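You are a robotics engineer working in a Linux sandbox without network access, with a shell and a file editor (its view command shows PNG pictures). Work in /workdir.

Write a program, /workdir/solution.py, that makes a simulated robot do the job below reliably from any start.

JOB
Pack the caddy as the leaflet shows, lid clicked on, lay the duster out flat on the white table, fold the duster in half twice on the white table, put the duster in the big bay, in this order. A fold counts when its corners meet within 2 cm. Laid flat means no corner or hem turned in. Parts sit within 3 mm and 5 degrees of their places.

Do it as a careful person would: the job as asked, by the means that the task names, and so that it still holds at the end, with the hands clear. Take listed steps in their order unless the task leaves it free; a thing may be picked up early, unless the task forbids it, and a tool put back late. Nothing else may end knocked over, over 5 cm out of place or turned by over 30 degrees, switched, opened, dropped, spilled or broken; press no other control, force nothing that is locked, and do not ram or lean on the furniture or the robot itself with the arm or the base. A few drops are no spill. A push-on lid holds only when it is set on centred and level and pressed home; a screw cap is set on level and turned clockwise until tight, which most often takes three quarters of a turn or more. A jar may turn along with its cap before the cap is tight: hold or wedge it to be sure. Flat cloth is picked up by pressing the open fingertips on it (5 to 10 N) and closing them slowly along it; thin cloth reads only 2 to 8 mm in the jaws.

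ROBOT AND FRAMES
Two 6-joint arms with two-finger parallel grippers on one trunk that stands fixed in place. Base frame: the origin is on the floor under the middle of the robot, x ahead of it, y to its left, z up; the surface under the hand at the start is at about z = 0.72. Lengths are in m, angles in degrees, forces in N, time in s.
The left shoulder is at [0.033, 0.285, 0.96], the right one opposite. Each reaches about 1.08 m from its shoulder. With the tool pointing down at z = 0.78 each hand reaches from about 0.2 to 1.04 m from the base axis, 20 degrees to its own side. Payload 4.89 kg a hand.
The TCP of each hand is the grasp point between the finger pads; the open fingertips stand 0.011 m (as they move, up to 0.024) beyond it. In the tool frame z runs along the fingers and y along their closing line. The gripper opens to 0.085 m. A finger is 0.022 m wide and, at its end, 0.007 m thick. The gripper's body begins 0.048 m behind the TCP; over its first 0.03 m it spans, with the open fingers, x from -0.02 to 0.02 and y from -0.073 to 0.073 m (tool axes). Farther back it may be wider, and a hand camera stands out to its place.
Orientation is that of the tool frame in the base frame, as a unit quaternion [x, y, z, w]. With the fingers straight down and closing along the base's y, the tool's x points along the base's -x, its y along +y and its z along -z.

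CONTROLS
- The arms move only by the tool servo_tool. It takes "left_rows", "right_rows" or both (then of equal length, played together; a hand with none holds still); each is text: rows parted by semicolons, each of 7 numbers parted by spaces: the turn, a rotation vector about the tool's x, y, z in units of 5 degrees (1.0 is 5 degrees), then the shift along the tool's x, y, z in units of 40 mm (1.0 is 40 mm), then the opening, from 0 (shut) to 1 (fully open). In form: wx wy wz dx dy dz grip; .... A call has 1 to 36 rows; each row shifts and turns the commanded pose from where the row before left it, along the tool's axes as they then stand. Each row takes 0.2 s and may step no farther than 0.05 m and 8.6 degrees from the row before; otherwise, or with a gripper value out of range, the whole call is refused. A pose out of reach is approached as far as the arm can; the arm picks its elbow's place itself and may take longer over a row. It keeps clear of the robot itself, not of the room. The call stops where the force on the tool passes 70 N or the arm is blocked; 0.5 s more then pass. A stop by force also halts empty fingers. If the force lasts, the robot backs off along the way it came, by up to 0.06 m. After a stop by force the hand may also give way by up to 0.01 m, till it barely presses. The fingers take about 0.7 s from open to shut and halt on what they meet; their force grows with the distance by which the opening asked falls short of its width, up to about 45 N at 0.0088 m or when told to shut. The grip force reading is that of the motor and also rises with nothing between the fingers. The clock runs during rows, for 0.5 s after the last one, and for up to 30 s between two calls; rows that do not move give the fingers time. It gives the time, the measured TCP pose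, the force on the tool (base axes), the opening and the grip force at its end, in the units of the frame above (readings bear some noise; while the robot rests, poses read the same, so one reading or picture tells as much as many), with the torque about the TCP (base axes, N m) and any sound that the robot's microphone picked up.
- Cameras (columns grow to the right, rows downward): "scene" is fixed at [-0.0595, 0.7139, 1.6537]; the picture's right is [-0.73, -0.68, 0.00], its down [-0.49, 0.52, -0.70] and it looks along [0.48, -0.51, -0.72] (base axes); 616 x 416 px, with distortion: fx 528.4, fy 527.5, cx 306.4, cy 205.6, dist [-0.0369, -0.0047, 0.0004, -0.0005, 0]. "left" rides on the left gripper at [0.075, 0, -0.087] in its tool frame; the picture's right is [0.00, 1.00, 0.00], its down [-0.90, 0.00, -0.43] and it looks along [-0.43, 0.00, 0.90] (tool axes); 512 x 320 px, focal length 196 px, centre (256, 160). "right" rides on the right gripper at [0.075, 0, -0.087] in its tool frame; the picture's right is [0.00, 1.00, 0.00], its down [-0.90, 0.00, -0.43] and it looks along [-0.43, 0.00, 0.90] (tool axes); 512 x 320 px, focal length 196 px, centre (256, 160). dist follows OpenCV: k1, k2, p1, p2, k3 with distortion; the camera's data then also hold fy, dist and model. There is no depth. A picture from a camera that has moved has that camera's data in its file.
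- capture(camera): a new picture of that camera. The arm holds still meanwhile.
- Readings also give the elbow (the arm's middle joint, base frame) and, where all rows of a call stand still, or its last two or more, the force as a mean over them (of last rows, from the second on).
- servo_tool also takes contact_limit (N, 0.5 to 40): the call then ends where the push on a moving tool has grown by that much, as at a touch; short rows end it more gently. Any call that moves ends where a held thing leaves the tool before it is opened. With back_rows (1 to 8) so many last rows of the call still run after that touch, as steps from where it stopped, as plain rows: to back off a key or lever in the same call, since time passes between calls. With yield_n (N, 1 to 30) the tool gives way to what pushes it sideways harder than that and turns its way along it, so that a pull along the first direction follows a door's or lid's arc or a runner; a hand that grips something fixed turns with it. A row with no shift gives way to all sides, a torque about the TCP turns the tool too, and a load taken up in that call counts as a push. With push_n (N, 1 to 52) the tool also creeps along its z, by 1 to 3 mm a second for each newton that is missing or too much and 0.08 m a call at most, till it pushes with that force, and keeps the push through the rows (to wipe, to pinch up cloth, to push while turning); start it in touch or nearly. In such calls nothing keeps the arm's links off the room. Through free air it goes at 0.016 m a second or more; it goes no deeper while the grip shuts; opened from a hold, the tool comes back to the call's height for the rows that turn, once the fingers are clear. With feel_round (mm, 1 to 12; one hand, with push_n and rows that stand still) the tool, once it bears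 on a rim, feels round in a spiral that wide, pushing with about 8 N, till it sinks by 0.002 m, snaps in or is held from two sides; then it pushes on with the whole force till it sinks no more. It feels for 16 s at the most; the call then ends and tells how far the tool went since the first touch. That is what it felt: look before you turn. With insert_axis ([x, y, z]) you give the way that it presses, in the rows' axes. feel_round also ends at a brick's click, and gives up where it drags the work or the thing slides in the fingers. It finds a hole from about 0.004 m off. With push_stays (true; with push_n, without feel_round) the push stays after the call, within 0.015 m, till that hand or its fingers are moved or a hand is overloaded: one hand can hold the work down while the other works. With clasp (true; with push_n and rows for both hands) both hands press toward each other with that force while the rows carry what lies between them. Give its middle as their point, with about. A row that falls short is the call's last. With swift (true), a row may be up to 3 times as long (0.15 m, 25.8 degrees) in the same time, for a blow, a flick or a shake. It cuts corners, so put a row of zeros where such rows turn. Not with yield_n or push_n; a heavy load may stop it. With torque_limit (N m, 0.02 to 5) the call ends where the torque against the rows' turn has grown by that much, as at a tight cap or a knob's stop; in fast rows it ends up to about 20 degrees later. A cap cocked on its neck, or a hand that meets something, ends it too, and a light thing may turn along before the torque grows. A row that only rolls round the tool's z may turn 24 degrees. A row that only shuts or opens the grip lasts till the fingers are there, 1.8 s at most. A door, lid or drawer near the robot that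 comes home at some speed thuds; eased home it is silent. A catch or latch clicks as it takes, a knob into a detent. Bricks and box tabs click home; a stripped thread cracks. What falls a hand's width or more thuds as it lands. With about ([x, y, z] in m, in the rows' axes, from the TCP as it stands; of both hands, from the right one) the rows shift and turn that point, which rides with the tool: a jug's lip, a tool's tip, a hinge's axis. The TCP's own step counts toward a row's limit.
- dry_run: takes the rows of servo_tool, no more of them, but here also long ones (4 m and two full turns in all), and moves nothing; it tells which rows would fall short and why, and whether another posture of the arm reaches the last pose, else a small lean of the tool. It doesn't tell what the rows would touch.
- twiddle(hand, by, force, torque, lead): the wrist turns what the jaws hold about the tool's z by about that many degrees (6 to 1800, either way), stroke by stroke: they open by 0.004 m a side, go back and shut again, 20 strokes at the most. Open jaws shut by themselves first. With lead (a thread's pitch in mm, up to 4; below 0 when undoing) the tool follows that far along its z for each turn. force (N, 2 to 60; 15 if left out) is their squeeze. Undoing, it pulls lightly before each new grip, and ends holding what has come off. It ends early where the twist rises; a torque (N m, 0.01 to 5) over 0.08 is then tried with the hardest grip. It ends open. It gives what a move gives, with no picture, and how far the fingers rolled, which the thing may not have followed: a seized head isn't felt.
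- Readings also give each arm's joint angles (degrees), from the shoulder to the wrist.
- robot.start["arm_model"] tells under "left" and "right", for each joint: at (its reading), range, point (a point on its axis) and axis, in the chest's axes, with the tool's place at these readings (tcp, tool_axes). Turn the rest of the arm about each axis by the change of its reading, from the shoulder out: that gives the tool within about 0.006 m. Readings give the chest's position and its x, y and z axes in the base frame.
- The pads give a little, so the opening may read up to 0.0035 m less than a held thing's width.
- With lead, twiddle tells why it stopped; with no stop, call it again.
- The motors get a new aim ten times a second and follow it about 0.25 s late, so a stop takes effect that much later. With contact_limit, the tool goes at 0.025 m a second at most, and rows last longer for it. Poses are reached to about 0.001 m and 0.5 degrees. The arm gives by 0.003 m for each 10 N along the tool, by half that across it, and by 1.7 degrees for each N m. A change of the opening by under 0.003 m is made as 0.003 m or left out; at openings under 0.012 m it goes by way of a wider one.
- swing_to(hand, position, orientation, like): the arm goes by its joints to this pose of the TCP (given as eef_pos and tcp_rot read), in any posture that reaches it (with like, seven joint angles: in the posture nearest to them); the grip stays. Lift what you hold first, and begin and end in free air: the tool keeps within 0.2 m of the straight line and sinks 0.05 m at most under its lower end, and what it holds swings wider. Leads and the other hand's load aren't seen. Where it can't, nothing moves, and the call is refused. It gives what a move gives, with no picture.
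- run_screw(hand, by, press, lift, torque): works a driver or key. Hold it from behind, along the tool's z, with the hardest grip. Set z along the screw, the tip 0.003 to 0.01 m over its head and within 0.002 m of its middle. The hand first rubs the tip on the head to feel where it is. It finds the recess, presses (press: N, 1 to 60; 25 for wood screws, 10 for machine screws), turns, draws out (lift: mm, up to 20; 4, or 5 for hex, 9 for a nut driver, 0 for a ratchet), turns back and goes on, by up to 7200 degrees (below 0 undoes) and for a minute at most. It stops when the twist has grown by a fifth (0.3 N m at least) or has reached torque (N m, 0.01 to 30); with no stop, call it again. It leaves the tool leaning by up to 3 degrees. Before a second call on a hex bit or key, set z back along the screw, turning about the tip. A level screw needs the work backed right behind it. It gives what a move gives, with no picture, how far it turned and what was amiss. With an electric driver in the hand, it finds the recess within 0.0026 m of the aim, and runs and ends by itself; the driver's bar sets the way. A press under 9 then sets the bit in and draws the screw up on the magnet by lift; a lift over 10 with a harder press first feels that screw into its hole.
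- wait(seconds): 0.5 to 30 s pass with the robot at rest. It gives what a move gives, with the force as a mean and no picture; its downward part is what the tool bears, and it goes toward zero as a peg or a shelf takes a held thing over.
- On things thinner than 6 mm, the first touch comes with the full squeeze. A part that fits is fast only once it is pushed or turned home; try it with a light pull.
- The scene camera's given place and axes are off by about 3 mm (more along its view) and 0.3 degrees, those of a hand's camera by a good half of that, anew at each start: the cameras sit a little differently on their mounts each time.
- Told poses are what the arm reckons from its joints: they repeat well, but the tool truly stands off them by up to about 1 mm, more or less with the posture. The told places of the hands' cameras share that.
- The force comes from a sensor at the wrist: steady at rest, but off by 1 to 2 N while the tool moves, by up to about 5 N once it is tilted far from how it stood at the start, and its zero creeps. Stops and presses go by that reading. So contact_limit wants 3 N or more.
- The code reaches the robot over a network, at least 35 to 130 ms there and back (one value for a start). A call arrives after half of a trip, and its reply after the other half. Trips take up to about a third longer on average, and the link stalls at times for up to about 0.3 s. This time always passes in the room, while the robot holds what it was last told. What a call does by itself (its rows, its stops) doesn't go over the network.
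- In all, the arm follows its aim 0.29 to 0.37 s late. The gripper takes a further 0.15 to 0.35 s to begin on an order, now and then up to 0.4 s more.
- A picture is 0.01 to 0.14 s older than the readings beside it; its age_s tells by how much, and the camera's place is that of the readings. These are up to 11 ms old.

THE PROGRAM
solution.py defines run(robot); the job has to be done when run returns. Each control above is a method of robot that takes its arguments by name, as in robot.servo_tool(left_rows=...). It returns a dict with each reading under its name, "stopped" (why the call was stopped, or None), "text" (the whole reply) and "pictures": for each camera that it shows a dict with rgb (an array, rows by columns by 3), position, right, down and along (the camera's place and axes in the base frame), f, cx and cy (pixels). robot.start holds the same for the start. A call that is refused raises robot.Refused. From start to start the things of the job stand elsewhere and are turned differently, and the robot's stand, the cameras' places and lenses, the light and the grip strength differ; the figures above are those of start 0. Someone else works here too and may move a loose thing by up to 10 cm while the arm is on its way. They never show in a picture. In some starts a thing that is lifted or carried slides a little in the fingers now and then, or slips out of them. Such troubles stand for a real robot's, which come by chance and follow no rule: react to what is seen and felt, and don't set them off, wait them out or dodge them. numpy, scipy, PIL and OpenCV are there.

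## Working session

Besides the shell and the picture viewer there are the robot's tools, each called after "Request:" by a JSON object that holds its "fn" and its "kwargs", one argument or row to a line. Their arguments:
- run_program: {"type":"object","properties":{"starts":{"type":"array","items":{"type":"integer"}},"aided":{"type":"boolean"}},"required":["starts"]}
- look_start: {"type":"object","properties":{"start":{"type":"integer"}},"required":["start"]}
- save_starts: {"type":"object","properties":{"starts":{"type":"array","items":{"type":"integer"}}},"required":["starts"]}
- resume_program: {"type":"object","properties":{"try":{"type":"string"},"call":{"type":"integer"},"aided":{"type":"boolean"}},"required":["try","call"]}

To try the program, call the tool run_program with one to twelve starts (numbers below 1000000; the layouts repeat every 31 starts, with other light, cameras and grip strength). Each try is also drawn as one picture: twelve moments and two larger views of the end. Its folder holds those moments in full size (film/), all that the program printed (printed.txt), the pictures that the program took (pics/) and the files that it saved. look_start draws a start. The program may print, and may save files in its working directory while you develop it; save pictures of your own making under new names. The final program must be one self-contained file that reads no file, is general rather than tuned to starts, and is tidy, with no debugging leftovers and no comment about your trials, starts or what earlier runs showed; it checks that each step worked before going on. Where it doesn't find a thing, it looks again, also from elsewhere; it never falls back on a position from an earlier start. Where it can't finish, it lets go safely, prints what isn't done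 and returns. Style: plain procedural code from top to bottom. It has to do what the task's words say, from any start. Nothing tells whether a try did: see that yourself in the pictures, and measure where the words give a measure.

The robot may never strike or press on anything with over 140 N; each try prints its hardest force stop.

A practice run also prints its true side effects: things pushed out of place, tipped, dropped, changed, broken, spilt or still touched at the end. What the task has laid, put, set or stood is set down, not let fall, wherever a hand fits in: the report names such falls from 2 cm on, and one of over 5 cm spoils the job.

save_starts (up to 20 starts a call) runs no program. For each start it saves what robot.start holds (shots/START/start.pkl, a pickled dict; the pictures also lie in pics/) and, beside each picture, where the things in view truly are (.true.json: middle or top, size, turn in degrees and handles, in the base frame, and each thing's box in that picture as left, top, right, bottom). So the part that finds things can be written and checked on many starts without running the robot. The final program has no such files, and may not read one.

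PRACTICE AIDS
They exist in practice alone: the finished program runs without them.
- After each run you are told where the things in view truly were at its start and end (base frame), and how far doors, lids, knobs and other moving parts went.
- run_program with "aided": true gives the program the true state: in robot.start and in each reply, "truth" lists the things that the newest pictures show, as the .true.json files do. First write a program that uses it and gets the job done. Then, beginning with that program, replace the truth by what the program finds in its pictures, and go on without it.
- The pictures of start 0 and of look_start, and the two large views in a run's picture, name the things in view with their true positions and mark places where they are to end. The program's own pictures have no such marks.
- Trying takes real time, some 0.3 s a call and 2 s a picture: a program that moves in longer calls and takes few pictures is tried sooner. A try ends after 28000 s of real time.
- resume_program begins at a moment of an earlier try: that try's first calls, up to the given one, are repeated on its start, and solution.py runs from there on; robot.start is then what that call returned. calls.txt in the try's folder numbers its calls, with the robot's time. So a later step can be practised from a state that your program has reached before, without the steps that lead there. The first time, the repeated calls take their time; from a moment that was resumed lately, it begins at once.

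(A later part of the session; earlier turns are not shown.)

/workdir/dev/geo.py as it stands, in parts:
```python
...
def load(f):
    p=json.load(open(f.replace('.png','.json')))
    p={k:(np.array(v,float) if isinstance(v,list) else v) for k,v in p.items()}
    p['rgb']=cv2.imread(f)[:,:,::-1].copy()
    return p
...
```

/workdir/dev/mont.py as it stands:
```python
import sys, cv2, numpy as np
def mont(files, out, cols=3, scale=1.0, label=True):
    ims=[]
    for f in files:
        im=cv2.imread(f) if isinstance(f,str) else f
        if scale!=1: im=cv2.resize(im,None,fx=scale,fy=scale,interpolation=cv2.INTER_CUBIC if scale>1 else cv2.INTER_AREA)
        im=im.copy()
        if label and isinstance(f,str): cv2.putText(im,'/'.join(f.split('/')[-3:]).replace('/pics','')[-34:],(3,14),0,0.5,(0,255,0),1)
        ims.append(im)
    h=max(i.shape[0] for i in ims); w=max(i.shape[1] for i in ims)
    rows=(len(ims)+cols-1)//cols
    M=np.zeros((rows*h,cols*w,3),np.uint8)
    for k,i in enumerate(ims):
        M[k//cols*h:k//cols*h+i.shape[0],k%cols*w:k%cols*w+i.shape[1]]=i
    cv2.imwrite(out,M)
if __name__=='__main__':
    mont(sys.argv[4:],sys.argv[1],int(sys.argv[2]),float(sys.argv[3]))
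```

```bash
cd /workdir && sed -n 420,520p src/f_duster.py && cat src/e_duster_look.py && cat src/b_pictures.py
```

```text
        flat = is_flat(sheet, 1.0 if count < ROUNDS - 3 else 1.5)
        if flat and (abs(skew_of(sheet)) < 0.006 or squarings >= 3):
            return sheet
        try:
            if flat:
                last, squarings = "square", squarings + 1
                square_up(robot, sheet)
                continue
            if last != "iron" and is_flat(dict(sheet, **{"corner gaps": sheet["corner gaps"] / 2}), 2.0) and sheet["corner gaps"].max() > 0.007:
                last = "iron"
                iron_corners(robot, sheet)
                continue
            stalled = 0 if sheet["area"] > min(best + 0.004, 0.08) else stalled + 1
            best = max(best - 0.002, sheet["area"])
            dearer = 20 if last == "drag" else 8 - min(stalled, 2)
            lays = opening_lays(outline) + [dict(lay, cost=lay["cost"] + dearer) for lay in dragging_lays(outline)]
            lay = first_possible(robot, [dict(lay, cost=lay["cost"] + chance.uniform(0, min(stalled, 4))) for lay in lays])
            if lay is None:
                raise Trouble("the duster is out of reach")
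            log_lay(lay)  # dev
            last = "drag" if len(lay["grips"]) == 1 else "lay"
            reach_for(robot, lay)
            carry_out(robot, scoop_in_turn(robot, lay), stretch=last == "lay" and sheet["area"] < 0.8 * DUSTER_SIDE ** 2)
            now["held"] = [tips(hand)[:2] for hand in lay["grips"]]
            smooth_out(robot, lay)
        except Trouble as trouble:
            log("TROUBLE", trouble)  # dev
            drop_everything(robot)
    raise Trouble("the duster would not lie flat")


# ---------------------------------------------------------------- folding

def measure_sheet(robot):
    """The sheet as seen from two opposite sides, which cancels the error in how the camera sits."""
    first, second = [fit_sheet(look_at_duster(robot, yaw)) for yaw in (-90.0, 90.0)]
    order = min((np.roll(np.arange(4), k) for k in range(4)), key=lambda order: length(first["corners"] - second["corners"][order]))
    sheet = dict(first, corners=(first["corners"] + second["corners"][order]) / 2, sides=(first["sides"] + second["sides"][order]) / 2)
    log("SHEET2", sheet["area"] / DUSTER_SIDE ** 2, sheet["sides"], sheet["corner gaps"], sheet["hem gaps"], second["middle"] - first["middle"], sheet["corners"])  # dev
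    return sheet


def folding_lays(sheet, ways, gap):
    """Lays that take the middle line across the sheet's length, so that its two halves hang together."""
    middles = (sheet["corners"] + np.roll(sheet["corners"], -1, axis=0)) / 2
    lays = []
    for i in np.flatnonzero(sheet["sides"] > sheet["sides"].max() - 0.05):
        line = unit(middles[i] - middles[i - 2])
        ends = {"left": middles[i] - line * FOLD_INSET, "right": middles[i - 2] + line * (FOLD_INSET + 0.004)}
        grips = {hand: {"at": at, "out": leftward(line), "gap": gap, "scoop": False} for hand, at in ends.items()}
        for preference, way in enumerate(ways):
            for lead in (leftward(line), -leftward(line)):
                lay = plan_lay(grips, lead, toward(way), now["spot"] + toward(way) * 0.06, DUSTER_SIDE / 2 - gap / 2 + 0.01,
                               tip=FOLD_TIP, landing=((-0.012, 0.016), (0.0, 0.008)), stroke=0.0, slack=0.004)
                if lay:
                    lays.append(dict(lay, cost=lay["cost"] + preference / 2, note=(way,)))
    return lays


def fold_in_half(robot, sheet, ways, gap, least):
    for _ in range(3):
        lay = first_possible(robot, folding_lays(sheet, ways, gap))
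        if lay is None:
            raise Trouble("the duster's middle line is out of reach")
        log_lay(lay)  # dev
        reach_for(robot, lay)
        pinch_together(robot, lay)
        if all(least < width(hand) < 0.0055 for hand in HANDS):
            carry_out(robot, lay)
            slip_off(robot, lay)
            now["spine"] = lay["way"]
            return measure_sheet(robot)
        log("TROUBLE", "fold pinch no good")  # dev
        for hand in HANDS:
            smooth(robot, hand, np.zeros(2), gap + 0.006)
        move(robot, {hand: leaned_to_reach(hand, raised(where(hand), 0.04)) for hand in HANDS})
        sheet = measure_sheet(robot)
    raise Trouble("the duster could not be pinched for folding")


# ---------------------------------------------------------------- into the bay

def put_in_bay(robot, sheet):
    """Take the folded duster by its last fold and draw it down into the bay."""
    caddy = now["places"]["caddy"]
    middles = (sheet["corners"] + np.roll(sheet["corners"], -1, axis=0)) / 2
    i = int(np.argmax(middles @ now["spine"]))
    out = -leftward(unit(sheet["corners"][i - 3] - sheet["corners"][i]))
    grip = {"at": middles[i] - out * BAY_BITE, "out": out, "gap": BAY_BITE + 0.014, "scoop": True}
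    ways = [toward(caddy[2] - 90), toward(caddy[2] + 90)]
    lays = [plan_lay({"left": grip}, out, way, in_base(caddy, BAY_MIDDLE) + way * 0.063, 0.2, run=0.24, floor=0.725,
                     tip=BAY_TIP, landing=((-0.012, 0.018), (0.0, 0.008)), stroke=0.0, note=(0,)) for way in ways]
    lay = first_possible(robot, lays)
    if lay is None:
        raise Trouble("the folded duster is out of reach")
    log_lay(lay)  # dev
    reach_for(robot, lay)
    carry_out(robot, scoop_in_turn(robot, lay))
    set_jaws(robot, ["left"], 0.022)
    move(robot, {"left": raised(where("left"), 0.1)}, speed=0.08)
    look_over(robot, in_base(caddy, BAY_MIDDLE), 0.42)


# ---------------------------------------------------------------- seeing the duster

DUSTER_SIDE = 0.33
CLOTH_Z = TABLE_Z + 0.002


def yellowness(colour):
    """About 0 on the table and 1 on the duster."""
    red, green, blue = np.moveaxis(colour, -1, 0)
    depth = (green - blue) / (green + blue + 0.05)
    hue = (red - green) / np.maximum(red - blue, 0.02)
    return np.clip(depth / 0.6, 0, 1) * np.clip((0.5 - hue) / 0.1, 0, 1)


def duster_outline(views, middle, half=0.36, z=CLOTH_Z, enough=0.4):
    """The duster's outline on the table as points 1 mm apart, anticlockwise; None if it does not show."""
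    grid = make_grid(middle - half, middle + half, 0.001)
    least, seen = np.ones(grid["shape"], np.float32), np.zeros(grid["shape"], bool)
    for view in views:
        colour, shown = from_above(view, grid, z)
        least = np.where(shown, np.minimum(least, yellowness(colour)), least)
        seen |= shown
    mask = (cv2.GaussianBlur(least * seen, (0, 0), 1.0) > enough).astype(np.uint8)
    contours = cv2.findContours(mask, cv2.RETR_EXTERNAL, cv2.CHAIN_APPROX_NONE)[0]
    if not contours or max(map(cv2.contourArea, contours)) < 5000:
        return None
    contour = max(contours, key=cv2.contourArea)
    points = ndimage.gaussian_filter1d(grid_places(grid, contour[:, 0, ::-1]), 1.5, axis=0, mode="wrap")
    points = points if signed_area(points) > 0 else points[::-1]
    closed = np.vstack([points, points[:1]])
    run = np.concatenate([[0], np.cumsum(np.linalg.norm(np.diff(closed, axis=0), axis=1))])
    return np.stack([np.interp(np.arange(0, run[-1], 0.001), run, c) for c in closed.T], 1)


def signed_area(points):
    following = np.roll(points, -1, axis=0)
    return 0.5 * float(np.sum(points[:, 0] * following[:, 1] - points[:, 1] * following[:, 0]))


def fit_line(points):
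    """A line's middle, its direction from the first point to the last, and the worst misfit."""
    middle = points.mean(0)
    direction = np.linalg.svd(points - middle, full_matrices=False)[2][0]
    direction = direction * np.sign(direction @ (points[-1] - points[0]))
    return middle, direction, float(np.abs((points - middle) @ leftward(direction)).max())


def crossing(a, along_a, b, along_b):
    return a + along_a * ((b - a) @ leftward(along_b)) / (along_a @ leftward(along_b))


def outline_corners(outline):
    """The outline's points that jut out, each with its angle, its bluntness and its two hems."""
    count = len(outline)
    before, after = np.roll(outline, 16, axis=0) - outline, np.roll(outline, -16, axis=0) - outline
    angles = np.degrees(np.arctan2(after[:, 0] * before[:, 1] - after[:, 1] * before[:, 0], (after * before).sum(1))) % 360
    corners = []
    for i in np.flatnonzero((angles == ndimage.minimum_filter1d(angles, 25, mode="wrap")) & (angles < 150)):
        sides = [outline[(i + way * np.arange(min(320, count // 2))) % count] for way in (1, -1)]
        lines = [fit_line(side[4:28]) for side in sides]
        angle = (heading(lines[1][1]) - heading(lines[0][1])) % 360
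        if not 15 < angle < 160:
            continue
        tip = crossing(*lines[0][:2], *lines[1][:2])
        hems = [next((n for n in range(20, len(side), 5) if fit_line(side[4:n])[2] > 0.0025), len(side)) / 1000 for side in sides]
        corners.append({"index": i, "point": outline[i], "tip": tip, "angle": angle, "out": -unit(lines[0][1] + lines[1][1]),
                        "blunt": float(np.linalg.norm(outline - tip, axis=1).min()), "crooked": max(lines[0][2], lines[1][2]),
                        "hems": hems, "ways": [lines[0][1], lines[1][1]]})
    return corners


def fit_sheet(outline):
    """The four-sided figure that the outline follows, and how far the cloth falls short of it."""
    box = cv2.boxPoints(cv2.minAreaRect(outline.astype(np.float32))).astype(float)
    corners = box if signed_area(box) > 0 else box[::-1]
    for band in (0.03, 0.012, 0.006):
        lines = []
        for a, b in zip(corners, np.roll(corners, -1, axis=0)):
            along, across = (outline - a) @ unit(b - a) / length(b - a), (outline - a) @ leftward(unit(b - a))
            near = (along > 0.1) & (along < 0.9) & (np.abs(across) < band)
            lines.append(fit_line(outline[near][np.argsort(along[near])])[:2] if near.sum() > 30 else (a, unit(b - a)))
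        fitted = np.array([crossing(*lines[i - 1], *lines[i]) for i in range(4)])
        if np.abs(fitted - corners).max() < 0.04:
            corners = fitted
    following = np.roll(corners, -1, axis=0)
    hems = [a + np.linspace(0.15, 0.85, 30)[:, None] * (b - a) for a, b in zip(corners, following)]
    return {"corners": corners, "middle": corners.mean(0), "sides": np.linalg.norm(following - corners, axis=1),
            "area": signed_area(outline), "outline": outline,
            "tips": np.array([outline[np.argmax(outline @ out)] + 0.003 * out for out in map(unit, corners - corners.mean(0))]),
            "corner gaps": np.array([np.linalg.norm(outline - c, axis=1).min() for c in corners]),
            "hem gaps": np.array([np.linalg.norm(outline[:, None] - hem, axis=2).min(0).max() for hem in hems])}


# ---------------------------------------------------------------- pictures

def snap(robot, hand):
    """A picture from a hand's camera, with the hand's pose and a mask of what its gripper leaves free."""
    view = dict(robot.capture(camera=hand)["pictures"][hand])
    view["hand"], view["pose"], view["width"] = hand, where(hand), width(hand)
    view = remounted(view, now["mount"][hand])
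    view["free"] = gripper_free(view)
    view["colour"] = balanced(view)
    return view


def remounted(view, error):
    """The view from a camera that sits off by this shift (m) and turn (degrees) in its own axes."""
    frame = np.stack([view["right"], view["down"], view["along"]], 1).astype(float)
    right, down, along = (frame @ turn(error[3:])).T
    return dict(view, position=view["position"] + frame @ error[:3], right=right, down=down, along=along)


def gripper_free(view):
    """Where in a hand's picture the gripper itself is not."""
    rows, columns = view["rgb"].shape[:2]
    half = view["width"] / 2
    reach = tip_length(view["width"])
    hidden = np.zeros((rows, columns), np.uint8)
    frame, tcp = axes(view["pose"]), view["pose"][:3]
    pad = [(x, y, z) for x in (-0.014, 0.014) for y in (half - 0.002, half + 0.011) for z in (reach + 0.003, -0.02)]
    link = [(x, y, z) for x in (-0.016, 0.018) for y, z in ((half - 0.003, reach - 0.03), (half + 0.022, reach - 0.026),
                                                           (0.075, -0.06), (0.012, -0.055))]
    body = [(x, y, z) for x in (-0.03, 0.022) for y in (0.0, 0.045) for z in (-0.046, -0.06)]
    for part in (pad, link, body):
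        for side in (-1, 1):
            points = project(view, tcp + (np.array(part) * [1, side, 1]) @ frame.T)
            cv2.fillConvexPoly(hidden, cv2.convexHull(np.round(points).astype(np.int32)), 1)
    return hidden == 0


def balanced(view):
    """The picture's colours, scaled so that the white table reads about (1, 1, 1)."""
    rgb = view["rgb"].astype(np.float32)
    pixels = rgb[view["free"]][::7]
    red, green, blue = pixels.T
    total = red + green + blue + 1
    pale = (np.abs((red - blue) / total - 0.04) < 0.085) & (np.abs((2 * green - red - blue) / total) < 0.05) & (blue > 70)
    if pale.mean() > 0.1:
        now["white", view["hand"]] = np.median(pixels[pale], axis=0)
    return rgb / now.get(("white", view["hand"]), np.float32([195, 183, 170]))


def project(view, points):
    """The pixels (column, row) at which points of the base frame show."""
    d = np.asarray(points, float) - view["position"]
    depth = np.maximum(d @ view["along"], 1e-3)
    return np.stack([view["f"] * (d @ view["right"]) / depth + view["cx"] - 0.5,
                     view["f"] * (d @ view["down"]) / depth + view["cy"] - 0.5], -1)


def on_level(view, pixels, z):
    """The points at height z that show at these pixels."""
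    pixels = np.asarray(pixels, float)
    rays = (view["along"] + (pixels[..., :1] + 0.5 - view["cx"]) / view["f"] * view["right"]
            + (pixels[..., 1:] + 0.5 - view["cy"]) / view["f"] * view["down"])
    return view["position"] + rays * (z - view["position"][2]) / np.minimum(rays[..., 2:], -1e-3)


def make_grid(low, high, cell):
    """A map of the table: rows run along x and columns along y."""
    shape = np.ceil((np.array(high[:2]) - low[:2]) / cell).astype(int)
    return {"low": np.array(low[:2], float), "cell": cell, "shape": tuple(shape)}


def grid_places(grid, cells=None):
    cells = np.moveaxis(np.indices(grid["shape"]), 0, -1) if cells is None else np.asarray(cells, float)
    return grid["low"] + cells * grid["cell"]


def grid_sample(grid, values, places, outside=0.0):
    cells = (np.asarray(places, float)[..., :2] - grid["low"]) / grid["cell"]
    return ndimage.map_coordinates(values.astype(np.float32), np.moveaxis(np.atleast_2d(cells), -1, 0),
                                   order=1, cval=outside)


def with_height(places, z):
    places = np.asarray(places, float)[..., :2]
    return np.concatenate([places, np.full(places.shape[:-1] + (1,), z)], -1)


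def from_above(view, grid, z):
    """A picture redrawn on a map at height z, and the cells that it really shows."""
    pixels = project(view, with_height(grid_places(grid), z)).astype(np.float32)
    colour = cv2.remap(view["colour"], pixels[..., 0], pixels[..., 1], cv2.INTER_LINEAR)
    seen = cv2.remap(view["free"].astype(np.float32), pixels[..., 0], pixels[..., 1], cv2.INTER_LINEAR) > 0.999
    return colour, seen


def viewpoint(hand, target, height, yaw=0.0, slant=0.0):
    """A pose from which the camera, this high over the target, has it in the picture's clear upper part."""
    ahead = toward(yaw)
    for back in np.arange(0.0, 0.5, 0.03):
        away = unit(np.array(target[:2]) - now["shoulder"][hand][:2])
        camera = np.append(target[:2] - ahead * height * math.tan(math.radians(slant)) - away * back, TABLE_Z + height)
        sight = np.array(target[:2]) - camera[:2]
        p = pose(camera, 0.0, yaw, unit(sight) * math.degrees(math.atan2(length(sight), height)) - 10 * ahead)
        p[:3] = camera - axes(p) @ CAMERA_ON_TOOL
        if arm_stretch(hand, p)[0] < 0.8:
            break
    return p
```

```bash
cd /workdir && cat dev/wrap.py dev/build.py dev/env.py dev/ed.py; for f in tl sm fk lk; do echo "## $f"; cat dev/$f; done
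```

```text
# ---- development only
import pickle, traceback, time as _time
_log = open('log.txt', 'w')
_views = []
TRUTH = {}
TN = {'tin': 'little wax tin', 'lid': 'red wax lid', 'cork': 'cork block', 'brush': 'wax brush', 'stick': 'dark filler stick', 'caddy': 'polishing caddy', 'holder': 'brush holder'}
def log(*a):
    print(*[np.round(x, 4).tolist() if isinstance(x, np.ndarray) else (round(x, 4) if isinstance(x, float) else x) for x in a], file=_log, flush=True)
def print_(*a):
    log('PRINT', *a); print(*a)
def log_lay(lay):
    _views[-1]['lay'] = lay
    log('LAY', len(_views) - 1, np.array(lay['note'], float), 'cost', lay['cost'], 'way', lay['way'], 'spin', lay['spin'], *lay['poses'].values())
def true_skew(sheet):
    if 'duster' not in TRUTH: return 0.0
    K = np.array(TRUTH['duster']['own_corners'])[:, :2]
    K = K[[np.argmin(np.linalg.norm(K - c, axis=1)) for c in sheet['corners']]]
    return np.array([length(K[0] - K[2]), length(K[1] - K[3])])
class Logged:
    def __init__(self, robot):
        self.robot = robot; self.start = robot.start; self.Refused = robot.Refused; self.n = 0
        for t in robot.start.get('truth', []): TRUTH[t['name']] = t
    def __getattr__(self, name):
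        def call(**kw):
            r = getattr(self.robot, name)(**kw)
            self.n += 1
            for t in r.get('truth', []): TRUTH[t['name']] = t
            who = '<'.join(f.name for f in traceback.extract_stack()[-2:-7:-1] if f.name not in ('play', 'move', 'go', 'run', '<module>', '_run', 'snap'))
            if name == 'dry_run':
                log('#%d' % self.n, 'dry', r['text'].replace('\n', ' | ')[:260])
            elif name == 'capture':
                d = [t for t in r.get('truth', []) if t['name'] == 'duster']
                log('#%d' % self.n, 'capture', len(_views), kw['camera'], who, *([d[0]['own_corners'], d[0]['lies_open'], d[0]['top_z']] if d else []))
            else:
                s = ''
                for h in HANDS:
                    if h + '_rows' in kw or (name != 'servo_tool' and h + '_eef_pos' in r):
                        if h + '_eef_pos' not in r: continue
                        p = pose_from_axes(np.array(r[h + '_eef_pos']), Rotation.from_quat(r[h + '_tcp_rot']).as_matrix(), 0)
                        s += ' %s%d[%.4f %.4f %.4f|%.1f %.1f %.1f] F%s w%.4f' % (h[0].upper(), kw.get(h + '_rows', '').count(';') + 1, *p, r[h + '_force'], r[h + '_grip_width'])
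                if 'duster' in TRUTH and any(f.name in ('fold_in_half', 'put_in_bay', 'lay_out_flat') for f in traceback.extract_stack()) and 'overhead' not in who: s += '\n   K ' + str(np.round(np.array(TRUTH['duster']['own_corners']) * 1000).astype(int).tolist())
                extra = [l for l in r['text'].split('\n') if not l.startswith(('clock', 'left_', 'right_', 'chest', 'left joints', 'right joints'))]
                log('#%d' % self.n, r.get('clock'), who, {k: v for k, v in kw.items() if not k.endswith('_rows')} or '', s, *extra)
            return r
        return call
_snap = snap
def snap(robot, hand):
    v = _snap(robot, hand)
    _views.append({**{k: x for k, x in v.items() if k not in ('colour', 'free', 'rgb')}, 'png': cv2.imencode('.png', v['rgb'])[1], 'truth': dict(TRUTH), 'call': robot.n,
                   'who': [f.name for f in traceback.extract_stack()[-2:-7:-1]]})
    return v
_run = run
def run(robot):
    try:
        _run(Logged(robot))
    except Exception:
        log(traceback.format_exc()); print(traceback.format_exc().splitlines()[-1][:200])
    finally:
        pickle.dump(_views, open('views.pkl', 'wb'))
import sys,glob
parts=[a for a in sys.argv[1:] if a!='final']
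src=sorted(glob.glob('/workdir/src/*.py'))
s=''.join(open(f).read() for f in src)
if 'final' in sys.argv:
    s=''.join(l for l in s.splitlines(True) if not l.rstrip().endswith('# dev'))
else:
    s+=''.join('\n\n'+open(f).read() for f in parts)+open('/workdir/dev/wrap.py').read()
open('/workdir/solution.py','w').write(s)
compile(s,'solution.py','exec')
import glob,pickle,sys,json,os
sys.path.insert(0,'/workdir/dev')
from mont import mont
def log(*a): pass
for f in sorted(glob.glob('/workdir/src/*.py')): exec(compile(open(f).read(),f,'exec'))
now['shoulder']={h:np.array([0.06,0.42*SIDE[h],0.96]) for h in HANDS}
def views(run):
    V=pickle.load(open(run+'/views.pkl','rb'))
    for v in V:
        v['rgb']=cv2.imdecode(v['png'],1); v['free']=gripper_free(v); v['colour']=balanced(v)
    return V
def runs(n): return sorted(glob.glob('/workdir/runs/%03d_*'%n),key=lambda d:(len(d),d))
def show(colour):
    return np.ascontiguousarray(np.clip(colour[::-1,::-1,::-1]*200,0,255).astype(np.uint8))
def px(grid,p):
    c=(np.asarray(p)[:2]-grid['low'])/grid['cell']
    return (int(round(grid['shape'][1]-1-c[1])),int(round(grid['shape'][0]-1-c[0])))
STROKE=0.08; LANDING=((-0.006,0.02),(0.0,0.005)); FOLD_INSET=0.016; BAY_BITE=0.03; BAY_TIP=20.; SLACK=0.01; now["places"]={}; now["feet"]={}; PINCH_GAP=0.044; CORNER_INSET=0.008; SKEW=45; FOLD_TIP=25.; FOLD_PUSH=10; now["held"]=[]
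SQUARE_MORE=0.0015
def sub(f,a,b):
    s=open(f).read(); assert s.count(a)==1,(f,a,s.count(a)); open(f,'w').write(s.replace(a,b))
def cut(f,a,b,new=''):
    s=open(f).read(); i=s.index(a); j=s.index(b,i) if b else len(s); open(f,'w').write(s[:i]+new+s[j:])
A='src/a_motion.py'; B='src/b_pictures.py'; C='src/c_things.py'; D='src/d_packing.py'; E='src/e_duster_look.py'; F='src/f_duster.py'
## tl
#!/bin/bash
# tl run start n : tail of the log without the long parts
grep -v -E '^(  |Traceback)' /workdir/runs/$1_start$2/log.txt | tail -${3:-15} | sed -E 's/<pack_caddy//; s/ \[\[0\..*$//; s/stopped in row ([0-9]+) \((left|right) hand\): the force on the tool changed.*/TOUCH r\1/; s/.insert_axis.: \[[^]]*\]//' | cut -c1-${4:-250}
## sm
#!/bin/bash
# sm run [starts] : short summary of the cloth part
r=$1; shift
for d in runs/${r}_start*; do s=${d##*start}; if [ $# -gt 0 ] && [[ " $* " != *" $s "* ]]; then continue; fi
python3 - $d <<'P'
import sys,re
d=sys.argv[1]; L=open(d+'/log.txt').read().split('\n'); o=[]; fold=False
for l in L:
    w=l.split()
    if not w: continue
    if w[0]=='PARAMS': o.append(' '.join(w[1:])+' |')
    elif w[0]=='SHEET':
        a=[eval(x) for x in re.findall(r'\[[^\]]*\]',l)]; ar=float(w[2])
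        o.append('%s:%d'%(w[1][0],ar*100)+('(s%d c%d h%d)'%(max(abs(x-.33) for x in a[0])*1000,max(a[1])*1000,max(a[2])*1000) if ar>.9 else ''))
    elif w[0]=='TROUBLE': o.append('!'+' '.join(w[2:5]))
    elif w[0]=='MEET':
        fold=True; a=eval(re.search(r'\[[^\]]*\]',l).group()); o.append('\n    %s %s'%(w[1],a[:2] if w[1]=='fold1' else a[-1] if w[1]!='flat' else w[-2]))
    elif w[0]=='PINCH' and (fold or float(w[-1])<0.0013): o.append('%s%.1f'%(w[1][0],float(w[-1])*1000))
print(d.split('start')[1],' '.join(o).replace('\n    ',' || '))
P
done
## fk
#!/usr/bin/env python3
# fk run start tag : corners through a fold, in the frame of the lay (across the fold line, along it, z)
import sys,re,numpy as np
r,tag=sys.argv[1],sys.argv[2]
for s in sys.argv[3:]:
    L=open('/workdir/runs/%s_start%s/log.txt'%(r,s)).read().split('\n')
    i=[k for k,l in enumerate(L) if l.startswith('MEET '+tag)][-1]
    j=max(k for k in range(i) if L[k].startswith('LAY'))
    P={}
    print(s,L[i][:60])
    for k in range(j,i):
        l=L[k]
        if not l.startswith('#') or not L[k+1].startswith('   K'): continue
        for h,v,w in re.findall(r' ([LR])\d+\[([^|]*)\|[^\]]*\] F\[[^\]]*\] w(\S+)',l): P[h]=np.array([float(x) for x in v.split()])*1000; P[h+'w']=float(w)*1000
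        name=l.split()[2].split('<')[0]
        if 'L' not in P or 'R' not in P: continue
        K=np.array(eval(re.search(r'\[\[.*?\]\]',L[k+1]).group()),float)
        m=(P['L']+P['R'])/2; a=(P['L']-P['R'])[:2]; a/=np.linalg.norm(a); b=np.array([a[1],-a[0]])
        out=' '.join('(%4d %4d %3d)'%((q[:2]-m[:2])@b,(q[:2]-m[:2])@a,q[2]-720) for q in K)
        if out!=globals().get('last'): print('  %-10s w%4.1f %4.1f z%3d'%(name[:10],P['Lw'],P['Rw'],m[2]-744),out)
        last=out
## lk
#!/usr/bin/env python3
# lk run start.view... : each held corner relative to its hand's tips (outward, sideways, height over table) through a lay
import sys,re,pickle,numpy as np
r=sys.argv[1]
for a in sys.argv[2:]:
    s,v=a.split('.'); d='/workdir/runs/%s_start%s'%(r,s)
    L=open(d+'/log.txt').read().split('\n'); lay=pickle.load(open(d+'/views.pkl','rb'))[int(v)]['lay']
    j=[k for k,l in enumerate(L) if l.startswith('LAY %s '%v)][0]
    for h,g in lay['grips'].items():
        H=h[0].upper(); out=[]; idx=None
        for k in range(j+1,len(L)):
            l=L[k]
            if 'overhead' in l: break
            m=re.search(r' %s\d+\[([^|]*)\|([^\]]*)\] F(\[[^\]]*\]) w(\S+)'%H,l)
            if not m or not L[k+1].startswith('   K'): continue
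            p=np.array([float(x) for x in m[1].split()])*1000; yaw,lx,ly=[float(x) for x in m[2].split()]; w=float(m[4])*1000
            p[:2]+=24*np.radians([lx,ly]); K=np.array(eval(re.search(r'\[\[.*?\]\]',L[k+1]).group()),float)
            if idx is None: idx=np.argmin(np.linalg.norm(K[:,:2]-g['at']*1000-g['out']*50,axis=1))
            t=np.radians(yaw-lay['poses'][h][3]); o=np.array([[np.cos(t),-np.sin(t)],[np.sin(t),np.cos(t)]])@g['out']; q=K[idx]-p
            name=l.split()[2].split('<')[0]
            if name=='take_grips': continue
            out.append('%s(%d,%d,%d%s)'%(name[0],q[:2]@o-w/2,q[:2]@[-o[1],o[0]],q[2]+24,' F%.0f'%eval(m[3])[2] if abs(eval(m[3])[2])>2 else ''))
        print(a,H,' '.join(out))
```

```bash
cd /workdir && dev/sm 018 | sed -E 's/^([0-9]+) .*\|\| flat/\1 flat/' | cut -c1-220; echo; dev/sm 019 | cut -c1-420; which gcc cc g++ clang; python3 -c "import mujoco" 2>&1; python3 -c "import numba" 2>&1
```

```text
155 flat 1.0 l2.0 r2.0  || fold1 [1, 7] l3.2 r2.5  || fold2 17 l2.7  || bay 12
156 push 4 low 0 gap2 0.056 | N:16 d:34 l:46 r0.7 l:47 l:74 l:77 l:77 l:83 l1.0 l:95(s17 c20 h2) i:98(s5 c29 h2) l:94(s33 c35 h3)
157 flat 0.97 l2.0 r2.0  || fold1 [10, 13] l3.1 r2.8  || fold2 35 l3.1  || bay 37
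158 flat 0.98 l2.0 r2.0  || fold1 [6, 26] l2.0 r2.0  || fold2 175 l2.0  || bay 178
159 push 8 low 1 gap2 0.056 |
160 push 8 low 0 gap2 0.056 | N:17 l:39 l0.0 l0.0 l:39 l0.8 l:52 l:97(s8 c21 h2) i:98(s3 c20 h2) l:96(s10 c27 h1) i:97(s5 c24 h2) l0.0 l:95(s12 c25 h8) i:96(s16 c26 h7) l:96(s8 c21 h2)
161 flat 0.97 l2.0 r2.0  || fold1 [10, 19] l7.5 l3.2 r2.9  || fold2 44 l4.4  || bay 60
162 push 8 low 0 gap2 0.056 | N:18 l:46 l:84 l:98(s4 c33 h4) i:99(s4 c30 h2) l:97(s11 c30 h1) i:100(s5 c30 h1) l:101(s5 c25 h2) i:100(s7 c23 h3) l:98(s11 c54 h22) l:98(s7 c28 h2)
163 push 4 low 0 gap2 0.056 | N:19 l:26 l:46 r0.0 r0.0 r0.0 !pinch did not
164 flat 0.97 l1.9 r2.4  || fold1 [5, 18] l2.9 r2.4  || fold2 55 l11.2  || bay 46
165 push 4 low 0 gap2 0.056 |
166 push 4 low 0 gap2 0.04 | N:18 d:35 l:65 l:97(s6 c21 h6) i:96(s8 c23 h7) r0.0 l:89 l:95(s5 c32 h12) i:97(s5 c22 h10) l:90(s44 c18 h12) l:95(s4 c34 h17) l:92(s42 c25 h13)

167 in 0.028 low 1 push 9 gap2 0.058 log 0 |
168 in 0.028 low 0 push 9 gap2 0.03 log 0 | N:22 l:34 l:59 l:62 l:68 l:77 r1.2 l:88 l:93(s22 c13 h5) i:97(s6 c12 h6) l1.2 l:94(s16 c15 h13) i:92(s36 c15 h7) l:94(s27 c9 h3) l1.2 l:91(s38 c29 h9)
169 in 0.017 low 1 push 9 gap2 0.058 log 0 | N:14 d:36 l0.0 l:37 r0.0 l:53 l:87 l:93(s27 c17 h10) l:91(s29 c28 h14) l:98(s7 c13 h2) i:100(s9 c11 h2) l:96(s14 c23 h3) i:99(s0 c26 h3) l:99(s3 c18 h4) i:100(s4 c16 h2)
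170 in 0.017 low 1 push 14 gap2 0.058 log 0 | N:16 l:76 r1.2 l:72 l1.2 l:90(s54 c6 h11) l:33 l:45 d:45 l:56 l:89 r1.2 l:91(s26 c20 h8) l:96(s17 c14 h5) s:96(s16 c13 h4)  || flat 0.95 l2.4 r2.0  || fold1 [9, 22] l2.0 r2.4 !pinch no good l3.2 r3.2  || fold2 136 l2.0  || bay 176
171 in 0.017 low 0 push 9 gap2 0.058 log 1 | N:16 d:24 l:59 r0.0 l:86 l:86 l:85 r1.1 l:86 l0.8 l1.1 l:81 r1.1 l:94(s12 c31 h4) i:97(s5 c24 h2) r0.0 l:94(s12 c24 h2) i:97(s6 c24 h2) l:93(s35 c24 h19) r0.0
172 in 0.028 low 1 push 9 gap2 0.058 log 0 | N:13 d:33 l:44 l:62 l:92(s23 c71 h33) l:95(s20 c10 h3) i:98(s4 c8 h3) s:98(s3 c8 h3)  || flat 0.97 l1.9 r1.9  || fold1 [14, 43] l1.9 r2.9 !pinch no good l1.9 r2.9 !pinch no good l1.9 r2.9 !pinch no good
173 in 0.028 low 1 push 14 gap2 0.03 log 0 | N:18 d:25 l:45 l:90(s33 c11 h28) l:93(s28 c11 h2) l:93(s16 c9 h2) i:97(s7 c7 h2)  || flat 0.99 l1.9 r1.9  || fold1 [3, 10] l1.6 r2.4 !pinch no good l1.9 r4.8 !pinch no good l1.9 r3.2 !pinch no good
174 in 0.017 low 1 push 14 gap2 0.03 log 0 | N:23 d:40 l:57 r1.2 l:88 l0.0 l:93(s27 c16 h4) r1.2 l:94(s9 c53 h13) l:96(s22 c21 h4) i:98(s2 c26 h2) l:98(s3 c24 h2) i:93(s30 c11 h5) l:89 l1.2 l:97(s6 c26 h3) i:99(s2 c23 h1)
175 in 0.028 low 1 push 9 gap2 0.058 log 0 | N:18 l:39 r0.0 l:54 l:82 l1.2 l:88 l:96(s9 c6 h2)  || flat 0.97 l2.0 r2.0  || fold1 [8, 14] l3.2 r2.4  || fold2 35 l0.0 l2.4  || bay 87
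176 in 0.028 low 1 push 9 gap2 0.058 log 0 | N:16 d:29 l:31 l:39 r0.4 l:40 r1.1 l:36 d:28 l0.0 l:37 l0.0 l:82 l:92(s44 c30 h3) l:94(s16 c29 h5) i:93(s45 c41 h10) l:89 l1.1 l0.0
177 in 0.028 low 1 push 14 gap2 0.03 log 1 | N:19 l:22 d:39 l:59 l:96(s4 c12 h3) i:97(s8 c13 h3) l:84 r0.0 l:93(s31 c29 h3) l:79 r0.0 l:96(s7 c23 h3) i:96(s7 c22 h4) l1.2 l:84 r0.0 l:90(s23 c67 h29)
178 in 0.028 low 0 push 14 gap2 0.03 log 0 | N:16 l:69 l:80 l:96(s14 c22 h8) i:98(s8 c27 h11) l:97(s6 c26 h3) i:95(s27 c14 h4) l:97(s17 c26 h7) i:98(s5 c15 h7) l0.0 l:94(s27 c22 h6) l:95(s17 c28 h3) i:86 l:89
Traceback (most recent call last):
  File "<string>", line 1, in <module>
    import numba
ModuleNotFoundError: No module named 'numba'which: no gcc in (/usr/local/sbin:/usr/local/bin:/usr/sbin:/usr/bin:/sbin:/bin)
which: no cc in (/usr/local/sbin:/usr/local/bin:/usr/sbin:/usr/bin:/sbin:/bin)
which: no g++ in (/usr/local/sbin:/usr/local/bin:/usr/sbin:/usr/bin:/sbin:/bin)
which: no clang in (/usr/local/sbin:/usr/local/bin:/usr/sbin:/usr/bin:/sbin:/bin)
```

```bash
cd /workdir && python3 -c "
import json
d=json.load(open('shots/0/pics/000_scene.true.json')) if __import__('os').path.exists('shots/0/pics/000_scene.true.json') else None
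print([t for t in (d if isinstance(d,list) else d.get('things',d)) if 'duster' in str(t)])
"; ls shots/0 shots/0/pics; awk '/^MEET fold1/{f=1} f' runs/019_start173/log.txt | cut -c1-260 | head -60
```

```text
[{'name': 'duster', 'centre': [0.465, -0.225, 0.744], 'corners': [[0.454, -0.365, 0.721], [0.499, -0.342, 0.726], [0.408, -0.071, 0.735], [0.385, -0.092, 0.722]], 'top_z': 0.779, 'own_corners': [[0.506, -0.272, 0.721], [0.454, -0.365, 0.721], [0.537, -0.259, 0.735], [0.399, -0.083, 0.721]], 'lies_open': 0.21, 'box': [378, 143, 413, 210]}]
shots/0:
pics
start.pkl

shots/0/pics:
000_left.json
000_left.png
000_left.true.json
000_right.json
000_right.png
000_right.true.json
000_scene.json
000_scene.png
000_scene.true.json
MEET fold1 [3, 10, 329, 331, 335, 338] 0.5 0.736
#240 dry every row is in reach
LAY 40 [180.0] cost 3.8845 way [-1.0, 0.0] spin 44.3234 [0.7252, -0.1019, 0.7526, -134.3234, -9.9052, -10.1419] [0.6294, -0.2, 0.7526, 45.6766, 9.9052, 10.1419]
#241 515.9 reach_for<fold_in_half   L22[0.7205 -0.1030 0.8016|-134.7 -10.0 -10.0] F[0.1, -0.2, 0.5] w0.0301 R22[0.6297 -0.1995 0.8025|46.0 9.6 10.2] F[0.5, 0.0, -0.1] w0.0301
   K [[607, 17, 721], [617, 18, 721], [855, -212, 722], [852, -212, 721]]
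#242 517.0 press<pinch_together   L2[0.7254 -0.1021 0.7531|-134.1 -10.0 -10.1] F[-0.1, -0.4, -0.4] w0.0304
   K [[607, 17, 721], [617, 18, 721], [855, -212, 722], [852, -212, 721]]
#243 518.7 press<pinch_together<fold_in_half {'push_n': 14, 'push_stays': True}  L5[0.7240 -0.1043 0.7459|-134.6 -9.6 -10.0] F[0.2, 1.8, 15.3] w0.0307
   K [[608, 17, 721], [617, 18, 721], [854, -211, 722], [852, -212, 721]]
#244 519.8 press<pinch_together   R2[0.6296 -0.1997 0.7529|45.5 9.8 10.0] F[0.1, 0.0, 0.4] w0.0301
   K [[608, 17, 721], [617, 18, 721], [854, -211, 722], [852, -212, 721]]
#245 521.5 press<pinch_together<fold_in_half {'push_n': 14, 'push_stays': True}  R5[0.6314 -0.1981 0.7458|45.5 10.3 10.7] F[-2.9, -1.4, 14.0] w0.0307
   K [[608, 17, 721], [617, 18, 721], [854, -212, 722], [852, -212, 721]]
#246 525.6 pinch_together<fold_in_half   L13[0.7237 -0.1057 0.7467|-134.4 -9.8 -10.4] F[0.7, -1.8, 7.5] w0.0016 R13[0.6321 -0.1976 0.7470|45.6 10.4 10.7] F[0.2, 0.0, 2.7] w0.0024
   K [[621, 8, 721], [630, 8, 721], [844, -199, 721], [844, -202, 721]]
#247 526.7 pinch_together<fold_in_half   L2[0.7227 -0.1050 0.7471|-134.5 -9.9 -10.4] F[0.1, -1.2, 2.2] w0.0016 R2[0.6320 -0.1979 0.7486|45.6 10.5 10.6] F[0.2, -0.3, 0.2] w0.0024
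   K [[621, 8, 721], [630, 8, 721], [844, -198, 721], [843, -202, 721]]
PINCH left 0.03 14 0.0016
PINCH right 0.03 14 0.0024
TROUBLE fold pinch no good
#248 530.0 smooth<fold_in_half {'push_n': 5}  L12[0.7221 -0.1048 0.7455|-134.5 -9.6 -10.4] F[0.1, 0.3, 4.7] w0.0360
   K [[620, 8, 721], [629, 7, 721], [842, -207, 721], [842, -211, 721]]
#249 533.3 smooth<fold_in_half {'push_n': 5}  R12[0.6328 -0.1971 0.7457|45.6 10.2 10.7] F[-0.1, -1.5, 4.9] w0.0360
   K [[615, 14, 721], [627, 9, 721], [846, -210, 721], [846, -214, 721]]
#250 534.2 fold_in_half   L1[0.7220 -0.1042 0.7832|-134.4 -9.8 -10.2] F[0.2, -0.3, -0.5] w0.0360 R1[0.6329 -0.1970 0.7834|45.6 10.5 10.6] F[0.4, 0.2, -0.4] w0.0360
   K [[615, 14, 721], [627, 10, 721], [846, -210, 721], [846, -214, 721]]
#251 539.7 overhead<look_at_duster   L24[0.4516 0.4493 1.0806|-0.1 -0.0 -0.3] F[0.1, -0.1, -0.5] w0.0851 R24[0.6760 -0.2127 1.1113|-90.1 -0.1 9.8] F[0.0, 0.3, -0.1] w0.0851
#252 capture 41 right overhead<look_at_duster<measure_sheet [[0.615, 0.014, 0.721], [0.627, 0.01, 0.721], [0.846, -0.21, 0.721], [0.846, -0.214, 0.721]] 0.49 0.733
#253 546.0 overhead<look_at_duster   L27[0.4502 0.4496 1.0803|-0.1 0.0 0.3] F[0.6, -1.0, -0.1] w0.0851 R27[0.6718 -0.0983 1.1111|90.2 -0.1 -10.1] F[1.3, -0.1, 0.4] w0.0851
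#254 capture 42 right overhead<look_at_duster<measure_sheet [[0.615, 0.014, 0.721], [0.627, 0.01, 0.721], [0.846, -0.21, 0.721], [0.846, -0.214, 0.721]] 0.49 0.733
SHEET2 0.4642 [0.3094, 0.1596, 0.3192, 0.1629] [0.0004, 0.0013, 0.0056, 0.0115] [0.0039, 0.0014, 0.0026, 0.0012] [0.0007, 0.0017] [[0.5081, -0.0993], [0.7253, -0.3196], [0.8439, -0.2129], [0.6223, 0.0169]]
#255 dry every row is in reach
LAY 42 [180.0] cost 3.9208 way [-1.0, 0.0] spin 46.2557 [0.7257, -0.1051, 0.7526, -136.2557, -10.2809, -9.8398] [0.627, -0.1996, 0.7526, 43.7443, 10.2809, 9.8398]
#256 551.4 reach_for<fold_in_half   L22[0.7247 -0.1063 0.8030|-136.3 -10.5 -9.9] F[-0.8, -0.5, -0.6] w0.0304 R22[0.6269 -0.1999 0.8024|43.9 10.2 9.8] F[0.2, -0.5, -0.3] w0.0304
   K [[615, 14, 721], [627, 10, 721], [846, -210, 721], [846, -214, 721]]
#257 552.5 press<pinch_together   L2[0.7256 -0.1044 0.7520|-136.3 -10.6 -9.8] F[0.3, -0.4, -0.4] w0.0304
   K [[615, 14, 721], [627, 10, 721], [846, -210, 721], [846, -214, 721]]
#258 554.2 press<pinch_together<fold_in_half {'push_n': 14, 'push_stays': True}  L5[0.7253 -0.1075 0.7458|-136.4 -9.3 -10.0] F[0.9, 1.7, 14.9] w0.0312
   K [[615, 14, 721], [627, 10, 721], [846, -210, 721], [846, -214, 721]]
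#259 556.2 press<pinch_together   R2[0.6270 -0.1999 0.7520|43.8 10.2 10.3] F[-0.3, 0.7, -0.4] w0.0304
   K [[615, 14, 721], [627, 10, 721], [846, -210, 721], [846, -214, 721]]
#260 558.6 press<pinch_together<fold_in_half {'push_n': 14, 'push_stays': True}  R5[0.6300 -0.1979 0.7461|43.9 10.4 9.5] F[-1.4, -0.8, 13.7] w0.0304
   K [[615, 14, 721], [627, 10, 721], [846, -210, 721], [846, -214, 721]]
#261 563.9 pinch_together<fold_in_half   L13[0.7241 -0.1086 0.7469|-136.1 -9.4 -10.1] F[0.6, -1.5, 6.2] w0.0019 R13[0.6297 -0.1977 0.7471|43.8 10.5 9.5] F[1.0, -1.1, 2.8] w0.0048
   K [[615, 11, 721], [632, 5, 721], [840, -205, 721], [839, -207, 721]]
#262 565.0 pinch_together<fold_in_half   L2[0.7234 -0.1077 0.7471|-136.1 -9.7 -10.0] F[0.6, -1.2, 2.1] w0.0019 R2[0.6294 -0.1979 0.7490|43.8 10.4 9.6] F[0.6, -0.3, 0.1] w0.0048
   K [[614, 11, 721], [632, 5, 721], [840, -203, 721], [840, -205, 721]]
PINCH left 0.03 14 0.0019
PINCH right 0.03 14 0.0048
TROUBLE fold pinch no good
#263 568.3 smooth<fold_in_half {'push_n': 5}  L12[0.7232 -0.1085 0.7455|-136.0 -10.0 -10.1] F[-0.7, 0.3, 5.6] w0.0365
   K [[614, 11, 721], [631, 5, 721], [841, -209, 721], [841, -211, 721]]
#264 572.2 smooth<fold_in_half {'push_n': 5}  R12[0.6313 -0.1971 0.7456|43.8 10.6 9.7] F[-0.3, -0.9, 6.2] w0.0355
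   K [[609, 15, 721], [629, 8, 721], [843, -211, 721], [843, -213, 721]]
#265 573.1 fold_in_half   L1[0.7222 -0.1083 0.7826|-135.9 -10.1 -10.0] F[-0.5, 0.1, -0.4] w0.0360 R1[0.6309 -0.1971 0.7833|43.8 10.4 9.5] F[0.2, -1.0, -1.4] w0.0355
   K [[609, 15, 721], [629, 8, 721], [843, -211, 721], [843, -213, 721]]
#266 579.5 overhead<look_at_duster   L24[0.4522 0.4510 1.0800|-0.2 0.1 -0.1] F[-0.1, -0.9, -0.4] w0.0851 R24[0.6745 -0.2153 1.1118|-89.9 -0.3 10.1] F[0.1, 0.1, -0.6] w0.0848
#267 capture 43 right overhead<look_at_duster<measure_sheet [[0.609, 0.015, 0.721], [0.629, 0.008, 0.721], [0.843, -0.211, 0.721], [0.843, -0.213, 0.721]] 0.48 0.735
#268 585.9 overhead<look_at_duster   L27[0.4493 0.4512 1.0802|-0.2 0.1 -0.1] F[0.3, -0.5, -0.8] w0.0851 R27[0.6705 -0.0985 1.1112|89.9 0.1 -10.0] F[0.0, 0.8, -0.1] w0.0848
#269 capture 44 right overhead<look_at_duster<measure_sheet [[0.609, 0.015, 0.721], [0.629, 0.008, 0.721], [0.843, -0.211, 0.721], [0.843, -0.213, 0.721]] 0.48 0.735
```

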